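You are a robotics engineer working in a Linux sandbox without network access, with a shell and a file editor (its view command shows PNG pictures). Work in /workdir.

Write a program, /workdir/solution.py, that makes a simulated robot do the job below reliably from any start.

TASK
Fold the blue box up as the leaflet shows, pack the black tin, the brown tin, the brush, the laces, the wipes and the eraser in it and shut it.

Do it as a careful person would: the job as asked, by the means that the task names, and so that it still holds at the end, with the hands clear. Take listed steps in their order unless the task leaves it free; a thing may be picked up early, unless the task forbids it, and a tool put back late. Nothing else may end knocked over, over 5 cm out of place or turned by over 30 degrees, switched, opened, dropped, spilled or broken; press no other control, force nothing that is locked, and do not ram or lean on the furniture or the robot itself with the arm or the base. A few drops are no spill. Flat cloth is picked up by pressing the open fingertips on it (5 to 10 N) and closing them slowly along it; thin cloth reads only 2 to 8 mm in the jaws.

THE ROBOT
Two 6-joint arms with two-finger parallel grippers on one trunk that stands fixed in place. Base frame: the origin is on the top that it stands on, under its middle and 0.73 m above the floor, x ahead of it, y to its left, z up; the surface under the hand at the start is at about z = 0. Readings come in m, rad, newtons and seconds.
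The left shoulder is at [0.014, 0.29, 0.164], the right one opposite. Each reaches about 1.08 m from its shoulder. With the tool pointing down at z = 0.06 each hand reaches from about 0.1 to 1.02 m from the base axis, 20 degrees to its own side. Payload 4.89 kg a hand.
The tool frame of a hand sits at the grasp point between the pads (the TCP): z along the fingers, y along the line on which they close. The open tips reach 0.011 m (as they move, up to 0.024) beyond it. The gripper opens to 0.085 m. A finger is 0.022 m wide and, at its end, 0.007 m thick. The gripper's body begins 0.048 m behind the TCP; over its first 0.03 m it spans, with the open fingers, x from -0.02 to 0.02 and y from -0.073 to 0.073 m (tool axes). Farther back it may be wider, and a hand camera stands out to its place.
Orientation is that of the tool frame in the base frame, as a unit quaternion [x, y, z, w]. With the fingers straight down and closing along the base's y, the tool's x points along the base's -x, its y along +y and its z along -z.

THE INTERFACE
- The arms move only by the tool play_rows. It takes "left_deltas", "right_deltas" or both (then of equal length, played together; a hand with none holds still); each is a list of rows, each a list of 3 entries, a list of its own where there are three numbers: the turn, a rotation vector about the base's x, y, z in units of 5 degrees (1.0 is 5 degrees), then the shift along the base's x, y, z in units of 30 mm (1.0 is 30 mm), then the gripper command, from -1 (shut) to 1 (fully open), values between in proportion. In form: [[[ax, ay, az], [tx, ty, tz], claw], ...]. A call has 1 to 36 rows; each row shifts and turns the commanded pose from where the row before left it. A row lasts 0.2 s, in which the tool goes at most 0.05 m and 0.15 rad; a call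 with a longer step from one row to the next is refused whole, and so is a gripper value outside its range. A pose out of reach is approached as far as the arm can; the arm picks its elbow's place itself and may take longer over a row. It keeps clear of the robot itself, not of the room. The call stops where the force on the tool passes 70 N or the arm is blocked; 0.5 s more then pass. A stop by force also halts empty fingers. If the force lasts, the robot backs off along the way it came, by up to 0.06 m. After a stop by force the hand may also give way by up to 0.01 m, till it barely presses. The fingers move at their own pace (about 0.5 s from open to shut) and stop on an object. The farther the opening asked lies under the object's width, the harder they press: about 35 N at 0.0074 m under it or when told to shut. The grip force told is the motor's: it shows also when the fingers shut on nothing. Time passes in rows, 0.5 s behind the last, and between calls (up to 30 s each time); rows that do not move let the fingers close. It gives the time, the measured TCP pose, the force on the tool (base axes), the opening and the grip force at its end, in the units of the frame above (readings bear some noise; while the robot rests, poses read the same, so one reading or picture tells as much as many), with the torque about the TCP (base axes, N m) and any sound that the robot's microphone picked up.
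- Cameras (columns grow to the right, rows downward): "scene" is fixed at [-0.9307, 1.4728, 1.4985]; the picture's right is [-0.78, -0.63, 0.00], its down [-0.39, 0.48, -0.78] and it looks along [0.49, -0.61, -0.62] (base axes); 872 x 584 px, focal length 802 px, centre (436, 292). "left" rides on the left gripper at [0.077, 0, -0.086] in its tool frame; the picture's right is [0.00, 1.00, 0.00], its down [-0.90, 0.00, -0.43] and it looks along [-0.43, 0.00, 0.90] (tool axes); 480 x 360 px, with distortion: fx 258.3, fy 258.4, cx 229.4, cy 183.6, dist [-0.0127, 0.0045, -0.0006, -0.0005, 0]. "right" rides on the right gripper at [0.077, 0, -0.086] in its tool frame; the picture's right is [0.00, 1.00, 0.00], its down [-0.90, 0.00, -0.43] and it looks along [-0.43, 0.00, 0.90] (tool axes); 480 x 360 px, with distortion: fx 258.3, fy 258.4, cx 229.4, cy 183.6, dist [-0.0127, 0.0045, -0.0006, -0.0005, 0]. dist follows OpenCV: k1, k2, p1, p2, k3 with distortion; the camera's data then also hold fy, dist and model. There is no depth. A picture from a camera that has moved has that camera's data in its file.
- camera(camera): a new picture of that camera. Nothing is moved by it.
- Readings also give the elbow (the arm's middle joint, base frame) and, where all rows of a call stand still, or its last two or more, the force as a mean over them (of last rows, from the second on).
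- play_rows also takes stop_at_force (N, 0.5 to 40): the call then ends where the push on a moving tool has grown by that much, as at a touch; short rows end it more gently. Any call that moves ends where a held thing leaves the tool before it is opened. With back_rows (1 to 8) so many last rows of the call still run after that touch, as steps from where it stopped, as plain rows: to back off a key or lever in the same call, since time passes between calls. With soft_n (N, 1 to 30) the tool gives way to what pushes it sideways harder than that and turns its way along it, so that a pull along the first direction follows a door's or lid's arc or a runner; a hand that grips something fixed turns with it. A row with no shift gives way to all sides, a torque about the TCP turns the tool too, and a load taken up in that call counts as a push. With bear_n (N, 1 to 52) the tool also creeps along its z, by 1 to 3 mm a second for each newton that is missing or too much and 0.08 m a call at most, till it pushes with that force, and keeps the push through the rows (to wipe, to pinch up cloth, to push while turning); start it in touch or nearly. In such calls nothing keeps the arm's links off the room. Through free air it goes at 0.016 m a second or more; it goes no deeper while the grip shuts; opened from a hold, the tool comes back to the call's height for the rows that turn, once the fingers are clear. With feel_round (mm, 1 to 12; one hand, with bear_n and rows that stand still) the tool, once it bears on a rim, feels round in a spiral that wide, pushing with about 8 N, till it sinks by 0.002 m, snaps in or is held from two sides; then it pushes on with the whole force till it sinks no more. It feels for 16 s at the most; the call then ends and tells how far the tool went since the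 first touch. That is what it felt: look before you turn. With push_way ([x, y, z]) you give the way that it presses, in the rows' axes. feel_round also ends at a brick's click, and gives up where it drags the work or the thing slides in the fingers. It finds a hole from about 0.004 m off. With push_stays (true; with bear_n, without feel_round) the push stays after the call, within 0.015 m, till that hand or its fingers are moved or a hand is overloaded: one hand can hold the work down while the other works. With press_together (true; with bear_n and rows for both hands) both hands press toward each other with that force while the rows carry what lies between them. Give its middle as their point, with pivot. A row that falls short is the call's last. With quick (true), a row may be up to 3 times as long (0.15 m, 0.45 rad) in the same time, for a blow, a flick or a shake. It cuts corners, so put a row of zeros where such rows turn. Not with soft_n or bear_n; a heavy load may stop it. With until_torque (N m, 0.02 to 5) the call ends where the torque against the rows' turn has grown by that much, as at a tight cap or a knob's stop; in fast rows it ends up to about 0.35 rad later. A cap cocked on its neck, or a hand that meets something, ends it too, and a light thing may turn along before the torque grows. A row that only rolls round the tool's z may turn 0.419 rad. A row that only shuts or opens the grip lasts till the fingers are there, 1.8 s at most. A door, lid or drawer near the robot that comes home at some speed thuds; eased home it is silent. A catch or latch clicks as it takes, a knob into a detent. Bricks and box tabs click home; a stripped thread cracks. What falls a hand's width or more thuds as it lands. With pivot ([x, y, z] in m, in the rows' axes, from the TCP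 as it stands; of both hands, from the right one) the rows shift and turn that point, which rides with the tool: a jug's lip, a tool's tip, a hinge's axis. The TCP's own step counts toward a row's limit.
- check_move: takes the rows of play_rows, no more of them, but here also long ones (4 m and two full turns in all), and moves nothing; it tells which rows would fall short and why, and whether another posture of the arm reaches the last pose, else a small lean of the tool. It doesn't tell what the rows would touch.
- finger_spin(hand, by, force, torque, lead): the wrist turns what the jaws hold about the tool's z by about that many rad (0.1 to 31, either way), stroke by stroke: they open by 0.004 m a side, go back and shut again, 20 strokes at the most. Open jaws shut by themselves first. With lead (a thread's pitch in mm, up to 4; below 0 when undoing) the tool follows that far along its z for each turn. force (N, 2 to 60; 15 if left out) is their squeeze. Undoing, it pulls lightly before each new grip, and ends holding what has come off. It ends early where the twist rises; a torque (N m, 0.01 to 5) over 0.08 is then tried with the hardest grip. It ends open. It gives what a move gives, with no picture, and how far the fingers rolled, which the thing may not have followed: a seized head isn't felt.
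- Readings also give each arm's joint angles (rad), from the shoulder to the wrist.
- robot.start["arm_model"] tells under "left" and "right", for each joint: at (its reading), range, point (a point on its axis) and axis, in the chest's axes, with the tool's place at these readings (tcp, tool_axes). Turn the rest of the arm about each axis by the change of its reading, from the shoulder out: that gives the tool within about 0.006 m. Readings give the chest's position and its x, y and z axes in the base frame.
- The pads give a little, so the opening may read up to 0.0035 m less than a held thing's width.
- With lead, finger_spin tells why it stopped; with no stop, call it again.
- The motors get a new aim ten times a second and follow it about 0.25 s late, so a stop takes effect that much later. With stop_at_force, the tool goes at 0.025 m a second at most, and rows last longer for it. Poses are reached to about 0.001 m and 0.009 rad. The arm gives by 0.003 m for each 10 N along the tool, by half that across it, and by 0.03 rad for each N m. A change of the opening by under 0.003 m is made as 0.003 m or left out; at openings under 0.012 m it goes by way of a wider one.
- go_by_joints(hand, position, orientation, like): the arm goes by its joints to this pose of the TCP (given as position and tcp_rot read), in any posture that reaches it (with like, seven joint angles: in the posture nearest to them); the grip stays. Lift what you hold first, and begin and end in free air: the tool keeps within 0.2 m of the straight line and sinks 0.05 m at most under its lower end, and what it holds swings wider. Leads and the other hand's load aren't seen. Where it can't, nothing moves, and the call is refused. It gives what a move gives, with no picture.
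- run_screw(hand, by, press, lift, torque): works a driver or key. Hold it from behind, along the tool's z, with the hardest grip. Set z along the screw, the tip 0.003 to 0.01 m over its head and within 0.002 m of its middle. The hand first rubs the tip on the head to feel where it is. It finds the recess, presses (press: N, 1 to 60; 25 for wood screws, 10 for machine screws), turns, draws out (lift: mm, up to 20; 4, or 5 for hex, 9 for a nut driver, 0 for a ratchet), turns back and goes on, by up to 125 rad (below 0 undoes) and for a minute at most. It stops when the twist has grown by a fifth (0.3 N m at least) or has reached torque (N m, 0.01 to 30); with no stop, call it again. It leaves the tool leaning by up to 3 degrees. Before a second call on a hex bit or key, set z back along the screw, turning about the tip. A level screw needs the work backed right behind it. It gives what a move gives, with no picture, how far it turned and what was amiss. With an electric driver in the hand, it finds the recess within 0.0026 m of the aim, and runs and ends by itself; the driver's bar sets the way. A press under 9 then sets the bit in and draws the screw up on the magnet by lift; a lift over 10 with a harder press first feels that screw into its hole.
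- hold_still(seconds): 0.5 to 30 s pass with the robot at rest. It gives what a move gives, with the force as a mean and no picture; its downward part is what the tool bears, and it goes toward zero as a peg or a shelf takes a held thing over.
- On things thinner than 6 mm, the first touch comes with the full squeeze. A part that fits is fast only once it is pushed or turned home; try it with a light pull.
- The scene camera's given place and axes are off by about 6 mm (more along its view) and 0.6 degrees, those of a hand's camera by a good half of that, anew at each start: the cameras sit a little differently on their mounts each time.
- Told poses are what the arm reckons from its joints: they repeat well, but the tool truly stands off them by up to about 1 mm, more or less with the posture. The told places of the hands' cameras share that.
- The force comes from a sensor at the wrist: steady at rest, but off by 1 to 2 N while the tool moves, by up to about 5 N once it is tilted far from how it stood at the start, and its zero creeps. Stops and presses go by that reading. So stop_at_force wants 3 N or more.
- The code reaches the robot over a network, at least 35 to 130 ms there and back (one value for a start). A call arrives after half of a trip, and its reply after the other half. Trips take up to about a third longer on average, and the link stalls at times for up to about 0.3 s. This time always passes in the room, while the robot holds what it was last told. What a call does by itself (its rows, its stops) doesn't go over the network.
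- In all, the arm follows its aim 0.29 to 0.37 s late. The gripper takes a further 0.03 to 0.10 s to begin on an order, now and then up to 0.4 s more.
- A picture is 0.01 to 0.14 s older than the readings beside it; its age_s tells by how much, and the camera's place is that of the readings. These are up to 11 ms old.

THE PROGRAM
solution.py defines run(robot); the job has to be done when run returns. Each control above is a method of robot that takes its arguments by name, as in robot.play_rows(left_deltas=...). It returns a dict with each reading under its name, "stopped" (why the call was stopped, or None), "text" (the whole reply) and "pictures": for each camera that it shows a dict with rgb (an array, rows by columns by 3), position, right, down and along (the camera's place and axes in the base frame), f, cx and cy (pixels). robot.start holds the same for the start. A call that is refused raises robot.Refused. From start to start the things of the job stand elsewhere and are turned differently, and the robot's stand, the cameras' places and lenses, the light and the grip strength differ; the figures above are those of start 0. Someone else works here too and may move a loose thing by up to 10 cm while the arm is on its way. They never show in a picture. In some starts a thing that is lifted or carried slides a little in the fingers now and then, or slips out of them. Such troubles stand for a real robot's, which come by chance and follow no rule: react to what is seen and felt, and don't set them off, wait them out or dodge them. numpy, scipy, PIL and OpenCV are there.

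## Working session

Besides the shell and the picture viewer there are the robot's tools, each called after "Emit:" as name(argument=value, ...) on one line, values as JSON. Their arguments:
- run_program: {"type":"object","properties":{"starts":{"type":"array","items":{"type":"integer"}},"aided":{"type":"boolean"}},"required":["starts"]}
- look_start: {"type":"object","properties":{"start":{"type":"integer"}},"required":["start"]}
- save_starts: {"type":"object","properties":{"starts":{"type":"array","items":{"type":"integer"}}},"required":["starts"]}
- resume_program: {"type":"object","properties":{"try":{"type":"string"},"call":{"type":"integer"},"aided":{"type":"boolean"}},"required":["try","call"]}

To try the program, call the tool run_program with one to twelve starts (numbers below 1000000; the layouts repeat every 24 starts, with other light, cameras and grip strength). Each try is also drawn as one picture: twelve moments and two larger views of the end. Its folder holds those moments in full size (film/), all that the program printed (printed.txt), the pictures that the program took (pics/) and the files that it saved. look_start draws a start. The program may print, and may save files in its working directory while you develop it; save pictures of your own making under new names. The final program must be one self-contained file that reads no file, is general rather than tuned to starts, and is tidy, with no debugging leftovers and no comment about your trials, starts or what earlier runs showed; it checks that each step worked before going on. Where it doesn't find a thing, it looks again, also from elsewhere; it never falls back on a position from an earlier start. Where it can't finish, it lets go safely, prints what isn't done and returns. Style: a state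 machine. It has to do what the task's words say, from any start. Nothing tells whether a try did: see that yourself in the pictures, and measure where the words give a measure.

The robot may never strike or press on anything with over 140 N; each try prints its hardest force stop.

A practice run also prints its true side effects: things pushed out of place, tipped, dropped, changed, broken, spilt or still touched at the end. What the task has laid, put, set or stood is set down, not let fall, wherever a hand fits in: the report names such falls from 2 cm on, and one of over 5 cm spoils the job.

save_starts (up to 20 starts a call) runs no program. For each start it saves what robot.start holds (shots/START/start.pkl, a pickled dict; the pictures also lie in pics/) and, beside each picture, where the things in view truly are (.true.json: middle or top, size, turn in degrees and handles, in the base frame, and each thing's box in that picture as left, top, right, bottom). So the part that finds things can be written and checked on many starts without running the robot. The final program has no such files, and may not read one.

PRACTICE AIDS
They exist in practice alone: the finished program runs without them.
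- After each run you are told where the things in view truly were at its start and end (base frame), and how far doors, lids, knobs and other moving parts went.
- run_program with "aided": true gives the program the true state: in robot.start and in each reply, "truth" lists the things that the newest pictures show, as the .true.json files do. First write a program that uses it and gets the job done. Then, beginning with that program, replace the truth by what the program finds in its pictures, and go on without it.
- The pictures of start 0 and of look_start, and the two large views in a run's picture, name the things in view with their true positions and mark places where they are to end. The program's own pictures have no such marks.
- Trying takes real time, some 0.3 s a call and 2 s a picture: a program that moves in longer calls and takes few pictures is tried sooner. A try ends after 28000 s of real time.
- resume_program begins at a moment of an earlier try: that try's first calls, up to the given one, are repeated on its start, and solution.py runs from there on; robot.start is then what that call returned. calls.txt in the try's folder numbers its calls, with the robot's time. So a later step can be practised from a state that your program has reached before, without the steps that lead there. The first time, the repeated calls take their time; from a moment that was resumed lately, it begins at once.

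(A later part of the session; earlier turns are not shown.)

```bash
cd /workdir && ls && ls runs | tail -5 && ls runs/051_start17 runs/051_start17/pics
```

```text
__pycache__
dev
pics
runs
shots
solution.py
src
start0
046_start1
047_start1
048_start1
049_start1
051_start17
runs/051_start17:
calls.txt
film
film.png
pics
printed.txt
solution.py
survey.pkl

runs/051_start17/pics:
000_left.json
000_left.png
000_right.json
000_right.png
000_scene.json
000_scene.png
003_left.json
003_left.png
005_right.json
005_right.png
007_left.json
007_left.png
008_right.json
008_right.png
011_left.json
011_left.png
012_right.json
012_right.png
014_left.json
014_left.png
015_right.json
015_right.png
019_right.json
019_right.png
```

```bash
cd /workdir && cat src/a_rig.py src/b_arm.py dev/dbg.py dev/s1.py
```

```text
import math
import re
from dataclasses import dataclass, replace

import cv2
import numpy as np
from scipy.spatial.transform import Rotation

UP = np.array([0.0, 0.0, 1.0])
DOWN = np.diag([-1.0, 1.0, -1.0])
OPEN = 0.085
FINGER_HALF = 0.011


class Trouble(Exception):
    """A step did not work out."""


def turn(degrees):
    """Rotation about the vertical."""
    return Rotation.from_euler("z", degrees, degrees=True).as_matrix()


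def heading(degrees):
    """Level unit vector."""
    return np.array([math.cos(math.radians(degrees)), math.sin(math.radians(degrees)), 0.0])


def wrap(degrees, period=360.0):
    return (degrees + period / 2) % period - period / 2


def tip_length(width):
    """How far the fingertips reach beyond the TCP at an opening."""
    return float(np.interp(width, [0, 0.02, 0.03, 0.04, 0.05, 0.06, 0.07, 0.078, 0.085],
                           [0.0239, 0.0241, 0.0236, 0.0226, 0.0211, 0.019, 0.0163, 0.0137, 0.011]))


@dataclass(frozen=True)
class Pose:
    """A hand's pose, given by a point at its fingertips.

    yaw turns the hand about the vertical (0: camera toward -x), lean tips its body toward a level
    direction (a vector as long as the angle, in degrees), and offset tells where the point lies
    from the middle of the fingertips, along the tool's x and y.
    """
    point: tuple
    yaw: float = 0.0
    lean: tuple = (0.0, 0.0, 0.0)
    width: float = 0.0
    offset: tuple = (0.0, 0.0)

    @property
    def axes(self):
        tilt = Rotation.from_rotvec(np.cross(UP, self.lean), degrees=True).as_matrix()
        return tilt @ turn(self.yaw) @ DOWN

    @property
    def lever(self):
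        return np.array([*self.offset, tip_length(self.width)])

    @property
    def tcp(self):
        return np.array(self.point) - self.axes @ self.lever

    def but(self, **changes):
        return replace(self, **changes)

    def at_height(self, z):
        return self.but(point=(self.point[0], self.point[1], z))

    def shifted(self, by):
        return self.but(point=np.array(self.point) + by)

    def like(self, other):
        """The same tool pose, told by the opening and the point of another."""
        return self.but(point=self.tcp + self.axes @ other.lever, width=other.width, offset=other.offset)

    def toward(self, other, part):
        def mix(a, b):
            return np.array(a, float) * (1 - part) + np.array(b, float) * part
        return other.but(point=mix(self.point, other.point), yaw=float(mix(self.yaw, other.yaw)),
                         lean=mix(self.lean, other.lean))


class Rig:
    """The two arms, in a frame mirrored so that hand A is on the +y side, where the box's lid lies."""

    def __init__(self, robot, mirrored=False):
        self.robot = robot
        self.reply = robot.start
        self.set_sides(mirrored)

    def set_sides(self, mirrored):
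        self.mirror = np.diag([1.0, -1.0 if mirrored else 1.0, 1.0])
        self.side = dict(zip("AB", ("right", "left") if mirrored else ("left", "right")))
        self.aim = {}
        for hand in "AB":
            self.aim[hand] = Pose((0, 0, 0), width=min(OPEN, self.opening(hand)))
            self.sync(hand)

    def read(self, hand, name):
        return np.array(self.reply[f"{self.side[hand]}_{name}"], float)

    def opening(self, hand):
        return float(self.read(hand, "grip_width"))

    def force(self, hand):
        return self.mirror @ self.read(hand, "contact_force")

    def measured(self, hand):
        """Where a hand is, told like the pose that it was last sent to."""
        axes = self.mirror @ Rotation.from_quat(self.read(hand, "tcp_rot")).as_matrix() @ self.mirror
        back = -axes[:, 2]
        level = math.hypot(back[0], back[1])
        lean = np.array([back[0], back[1], 0.0]) * math.degrees(math.atan2(level, back[2])) / max(level, 1e-9)
        flat = Pose((0, 0, 0), 0.0, lean).axes.T @ axes
        joints = self.read(hand, "joint angles")
        rough = math.degrees(joints[0] - joints[6]) * (1 if hand == "B" else -1)
        yaw = rough + wrap(-math.degrees(math.atan2(flat[1, 0], flat[0, 0])) - rough)
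        aim = self.aim[hand]
        point = self.mirror @ self.read(hand, "position") + axes @ aim.lever
        return aim.but(point=point, yaw=yaw, lean=lean)

    def sync(self, *hands):
        """Let the next move start from where the hands are."""
        for hand in hands:
            self.aim[hand] = self.measured(hand)

    def steps(self, ways, step, swing):
        """Cut the hands' ways (lists of poses, played together) into steps of one row each."""
        now = {hand: self.aim[hand] for hand in ways}
        steps = []
        for leg in range(max(len(way) for way in ways.values())):
            goals = {hand: way[min(leg, len(way) - 1)] for hand, way in ways.items()}
            now = {hand: now[hand].like(goals[hand]) for hand in ways}
            count = 1
            for hand, goal in goals.items():
                angle = abs(goal.yaw - now[hand].yaw) + np.linalg.norm(np.subtract(goal.lean, now[hand].lean))
                shift = np.linalg.norm(np.subtract(goal.point, now[hand].point))
                count = max(count, math.ceil(angle / swing), math.ceil(shift / step))
            steps += [{hand: now[hand].toward(goals[hand], (i + 1) / count) for hand in ways} for i in range(count)]
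            now = goals
        return steps

    def rows(self, steps):
        rows = {}
        for hand in steps[0]:
            poses = [self.aim[hand]] + [step[hand] for step in steps]
            rows[f"{self.side[hand]}_deltas"] = [
                [(Rotation.from_matrix(self.mirror @ b.axes @ a.axes.T @ self.mirror).as_rotvec(True) / 5).tolist(),
                 (self.mirror @ (b.tcp - a.tcp) / 0.03).tolist(), min(1.0, 2 * b.width / OPEN - 1)]
                for a, b in zip(poses, poses[1:])]
        return rows

    def go(self, step=0.04, swing=8.0, rest=0, carrying=False, **ways):
        """Move the hands through poses; step (m) and swing (degrees) are the most for one row."""
        ways = {hand: [way] if isinstance(way, Pose) else list(way) for hand, way in ways.items()}
        steps = self.steps(ways, step, swing)
        steps += steps[-1:] * rest
        while steps:
            part, steps = steps[:36], steps[36:]
            self.reply = self.robot.play_rows(**self.rows(part))
            self.aim.update(part[-1])
            stopped = self.reply["stopped"]
            if stopped:
                self.sync("A", "B")
                row = re.search(r"row (\d+)", stopped)
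                if carrying or not row or "left the tool" not in stopped:
                    raise Trouble(stopped)
                steps = part[int(row.group(1)) - 1:] + steps
                steps = self.steps({hand: [pose] for hand, pose in steps[0].items()}, step, swing) + steps[1:]

    def wait(self, seconds):
        self.reply = self.robot.hold_still(seconds=seconds)


@dataclass(frozen=True)
class Place:
    """A frame on the table."""
    x: float
    y: float
    yaw: float

    def at(self, x, y, z=0.0):
        return np.array([self.x, self.y, 0.0]) + turn(self.yaw) @ (x, y, z)

    def local(self, point):
        return turn(-self.yaw) @ (np.array(point) - (self.x, self.y, 0.0))

    def way(self, degrees):
        return heading(self.yaw + degrees)


def arm_points(hand, pose):
    """Shoulder, elbow and wrist points of an arm at a pose, and its joint angles; None out of reach."""
    flip = np.array([1.0, -1.0 if hand == "A" else 1.0, 1.0])
    axes = pose.axes * flip[:, None] * flip
    base = np.array([0.06, -0.42, 0.164])
    wrist = pose.tcp * flip - 0.242 * axes[:, 2] - base
    radius = math.hypot(wrist[0], wrist[1])
    if radius < 0.15:
        return None
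    swing = math.degrees(math.atan2(wrist[1], wrist[0]) - math.asin(0.134 / radius))
    ahead, across = heading(swing), heading(swing + 90)
    link = np.cross(axes[:, 2], across)
    link /= np.linalg.norm(link)
    knuckle = wrist - 0.0997 * link
    out, high = knuckle @ ahead, knuckle[2]
    span = math.hypot(out, high)
    if not 0.13 < span < 0.8:
        return None
    raised = math.atan2(out, high) - math.acos((0.425 ** 2 + span ** 2 - 0.392 ** 2) / (2 * 0.425 * span))
    elbow = 0.425 * (math.sin(raised) * ahead + math.cos(raised) * UP)
    points = [0.138 * across, elbow + 0.138 * across, elbow + 0.007 * across,
              knuckle - 0.127 * across, knuckle, wrist]
    return [(base + point) * flip for point in points], swing, math.degrees(raised)

# ---------------------------------------------------------------- dev helpers
import pickle
np.set_printoptions(precision=4,suppress=True,linewidth=200)
SHORT={'front wall':'FW','back wall':'BW','wall top':'WT','inner wall':'IW','lid':'LID','lid flap':'FLAP','left lid wing':'LW','right lid wing':'RW'}
def things(rig,reply=None):
    t=(reply or rig.reply).get('truth') or []
    rig.T=getattr(rig,'T',{})
    for x in t: rig.T[x['name']]=x
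    return {x['name']:x for x in t}
def snap(rig,*cams,save=None):
    T={}
    for c in cams or ('scene',):
        c=rig.side.get(c,c); r=rig.robot.camera(camera=c); T.update(things(rig,r))
        if save: pickle.dump((dict(r['pictures'][c]),r.get('truth')),open(save+'_'+c+'.pkl','wb'))
    return T
def angs(T):
    b=T.get('blue box')
    return ('box %s %s %s '%(b['centre'],b['yaw'],b['tilt']) if b else '')+' '.join('%s:%g'%(SHORT.get(n[9:],''.join(k[0] for k in n[9:].split()).upper()),t['now']) for n,t in sorted(T.items()) if 'now' in t and n.startswith('blue') and abs(t['now'])>0.5)
def see(rig,*cams): print('   ',angs(snap(rig,*cams)))
def truebox(rig):
    b=rig.T['blue box']; m=rig.mirror[1,1]
    return Place(b['centre'][0],b['centre'][1]*m,wrap(b['yaw'] if m>0 else 180-b['yaw']))
def show(rig,box,tag,hands='AB'):
    snd=[l for l in rig.reply['text'].split('\n') if 'sound' in l or 'click' in l or 'hear' in l or 'short' in l]
    print(tag,*['%s %s F%s w%.4f'%(h,np.round(box.local(rig.measured(h).point)*1000,1),np.round(turn(-box.yaw)@rig.force(h),1),rig.opening(h)) for h in hands],snd or '','|',angs(things(rig)))
def eye(at,yaw,tilt,width=0.0):
    p=Pose(at,yaw,heading(yaw)*tilt,width)
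    return p.but(point=np.array(at)-p.axes@(np.array([0.077,0,-0.086])-p.lever))
VIEWS=[dict(A=eye((.24,.22,.40),-90,15),B=eye((.27,-.30,.44),90,15)),
       dict(A=eye((.29,.28,.42),0,0),B=eye((.2,-.08,.36),90,15)),
       dict(A=eye((.38,.36,.46),-90,20),B=eye((.33,.05,.35),180,0)),
       dict(B=eye((.27,-.3,.42),0,0))]
def run(robot):
    rig=Rig(robot); out=[]
    def shoot(hands):
        for h in hands:
            r=robot.camera(camera=rig.side[h]); q=rig.reply
            out.append(dict(side=rig.side[h],pic=dict(r['pictures'][rig.side[h]]),truth=r.get('truth'),pos=q[rig.side[h]+'_position'],rot=q[rig.side[h]+'_tcp_rot'],width=q[rig.side[h]+'_grip_width'])); things(rig,r)
    def mv(**k):
        rig.go(**k); 
        if 'reach' in rig.reply['text']: print([l for l in rig.reply['text'].split('\n') if 'reach' in l]); rig.sync('A','B')
    things(rig)
    mv(**{h:rig.aim[h].at_height(0.36) for h in 'AB'})
    mv(A=eye((.36,.2,.5),0,25),B=eye((.36,-.2,.5),0,25)); shoot('AB')
    rig.set_sides(rig.T['blue box']['centre'][1]<0); rig.aim={h:p.but(width=0) for h,p in rig.aim.items()}
    for v in VIEWS:
        if 'A' not in v: mv(B=eye((.3,-.1,.4),90,0))
        mv(**v); shoot(v)
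    pickle.dump((out,rig.T),open('survey.pkl','wb'))
```

```bash
cd /workdir && cat dev/mont.py dev/ortho.py dev/layouts.py; python dev/mont.py 051_start17 '0[01][3-9124]_[lr]*.png' 3 1.0; ls -la /tmp/a.jpg
```

```text
import sys,glob,cv2,numpy as np
# usage: mont.py run [pattern] [cols] [scale] [first:last]
run=glob.glob('/workdir/runs/%s*'%sys.argv[1])[0]
pat=sys.argv[2] if len(sys.argv)>2 else '*'
cols=int(sys.argv[3]) if len(sys.argv)>3 else 3
sc=float(sys.argv[4]) if len(sys.argv)>4 else 1
fs=[f for f in sorted(glob.glob(run+'/pics/%s.png'%pat),key=lambda f:int(f.split('/')[-1].split('_')[0])) if '/000_' not in f]
if len(sys.argv)>5: fs=eval('fs[%s]'%sys.argv[5])
W,H=int(480*sc),int(360*sc); ims=[]
for f in fs:
    im=cv2.imread(f)
    if im.shape[1]>480: im=im[:,47:-47]
    im=cv2.resize(im,(W,H),interpolation=cv2.INTER_AREA if im.shape[1]>W else cv2.INTER_CUBIC); cv2.putText(im,f.split('/')[-1][:-4],(4,16),0,0.55,(0,0,255),2); ims.append(im)
while len(ims)%cols: ims.append(np.zeros((H,W,3),'u1'))
cv2.imwrite('/tmp/a.jpg',np.vstack([np.hstack(ims[i:i+cols]) for i in range(0,len(ims),cols)]),[1,90])
import pickle,numpy as np,cv2,sys
def project(p,P):
    d=P-p['position']; z=d@p['along']; x=d@p['right']/z; y=d@p['down']/z
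    if 'dist' in p:
        k1,k2,p1,p2,k3=p['dist']; r2=x*x+y*y; g=1+k1*r2+k2*r2*r2+k3*r2**3
        x,y=x*g+2*p1*x*y+p2*(r2+2*x*x),y*g+p1*(r2+2*y*y)+2*p2*x*y
    return np.stack([p['f']*x+p['cx'],p.get('fy',p['f'])*y+p['cy']],-1),z
def ortho(p,c,yaw,xr,yr,res,z=0.003):
    a=np.radians(yaw); xs=np.arange(xr[0],xr[1],res); ys=np.arange(yr[1],yr[0],-res)
    X,Y=np.meshgrid(xs,ys)
    P=np.stack([c[0]+X*np.cos(a)-Y*np.sin(a),c[1]+X*np.sin(a)+Y*np.cos(a),X*0+z],-1)
    uv,zz=project(p,P)
    im=cv2.remap(p['rgb'][...,::-1].copy(),uv[...,0].astype('f4'),uv[...,1].astype('f4'),cv2.INTER_CUBIC)
    for x in np.arange(np.ceil(xr[0]*100),xr[1]*100):
        u=int(round((x/100-xr[0])/res)); cv2.line(im,(u,0),(u,8),(0,255,255),1)
        if x%2==0: cv2.putText(im,str(int(x)),(u-8,22),0,0.4,(0,255,255),1)
    for y in np.arange(np.ceil(yr[0]*100),yr[1]*100):
        v=int(round((yr[1]-y/100)/res)); cv2.line(im,(0,v),(8,v),(0,255,255),1)
        if y%2==0: cv2.putText(im,str(int(y)),(10,v+4),0,0.4,(0,255,255),1)
    return im
import json,glob,numpy as np,cv2,pickle
def truth(s):
    T={}
    for f in glob.glob('/workdir/shots/%d/pics/*.true.json'%s):
        d=json.load(open(f))
        for t in (d['things'] if isinstance(d,dict) else d): T[t['name']]=t
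    return T
half=[(0,-.1965),(.043,-.1965),(.045,-.1995),(.074,-.1995),(.076,-.1965),(.102,-.1965),(.102,-.1465),(.1065,-.1395),(.1065,-.0865),(.110,-.0865),(.110,-.1425),(.14,-.1425),(.158,-.11),(.160,-.0835),(.160,.0835),(.158,.11),(.14,.1425),(.110,.1425),(.110,.0865),(.1065,.0865),(.1065,.14),(.1016,.148),(.146,.19),(.146,.297),(.1016,.297),(.097,.303),(.088,.349),(0,.349)]
OUT=np.array(half+[(-x,y) for x,y in half[::-1]])
def R2(d):
    a=np.radians(d); return np.array([[np.cos(a),-np.sin(a)],[np.sin(a),np.cos(a)]])
if __name__=='__main__':
    ims=[]
    S=300
    for s in range(24):
        T=truth(s); im=np.full((270,390,3),255,'u1')
        px=lambda P:np.int32(np.c_[195-np.atleast_2d(P)[:,1]*S,230-np.atleast_2d(P)[:,0]*S])
        b=T.get('blue box')
        if b: cv2.fillPoly(im,[px(OUT@R2(b['yaw']).T+b['centre'][:2])],(230,160,90))
        for n,t in T.items():
            if n.startswith('blue') or 'size' not in t or 'centre' not in t: continue
            q=np.array([[1,1],[1,-1],[-1,-1],[-1,1]])*np.array(t['size'][:2])/2
            cv2.polylines(im,[px(q@R2(t['yaw']).T+t['centre'][:2])],True,(0,0,200) if n!='leaflet' else (0,140,0),1)
        for c,r in(((.06,.42),.075),((.06,-.42),.075),((0,0),.05)): cv2.circle(im,tuple(px(np.array(c))[0]),int(r*S),(0,0,0),1)
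        for x in(0,.2,.4,.6): cv2.line(im,(0,int(230-x*S)),(390,int(230-x*S)),(210,210,210),1)
        cv2.putText(im,str(s),(4,18),0,0.6,(0,0,0),2); cv2.rectangle(im,(0,0),(389,269),(0,0,0),1)
        ims.append(im)
        print(s,b and (b['centre'][:2],b['yaw']),'leaf',T.get('leaflet') and (T['leaflet']['centre'][:2],T['leaflet']['yaw']),len([n for n in T if n in('black tin','brown tin','brush','laces','wipes','eraser')]))
    cv2.imwrite('/tmp/a.png',np.vstack([np.hstack(ims[i:i+4]) for i in range(0,24,4)]))
-rw-r--r-- 1 agent agent 125123 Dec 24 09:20 /tmp/a.jpgTraceback (most recent call last):
  File "/workdir/dev/mont.py", line 15, in <module>
    cv2.imwrite('/tmp/a.jpg',np.vstack([np.hstack(ims[i:i+cols]) for i in range(0,len(ims),cols)]),[1,90])
                             ~~~~~~~~~^^^^^^^^^^^^^^^^^^^^^^^^^^^^^^^^^^^^^^^^^^^^^^^^^^^^^^^^^^^^
    return _nx.concatenate(arrs, 0, dtype=dtype, casting=casting)
           ~~~~~~~~~~~~~~~^^^^^^^^^^^^^^^^^^^^^^^^^^^^^^^^^^^^^^^
ValueError: need at least one array to concatenate
```

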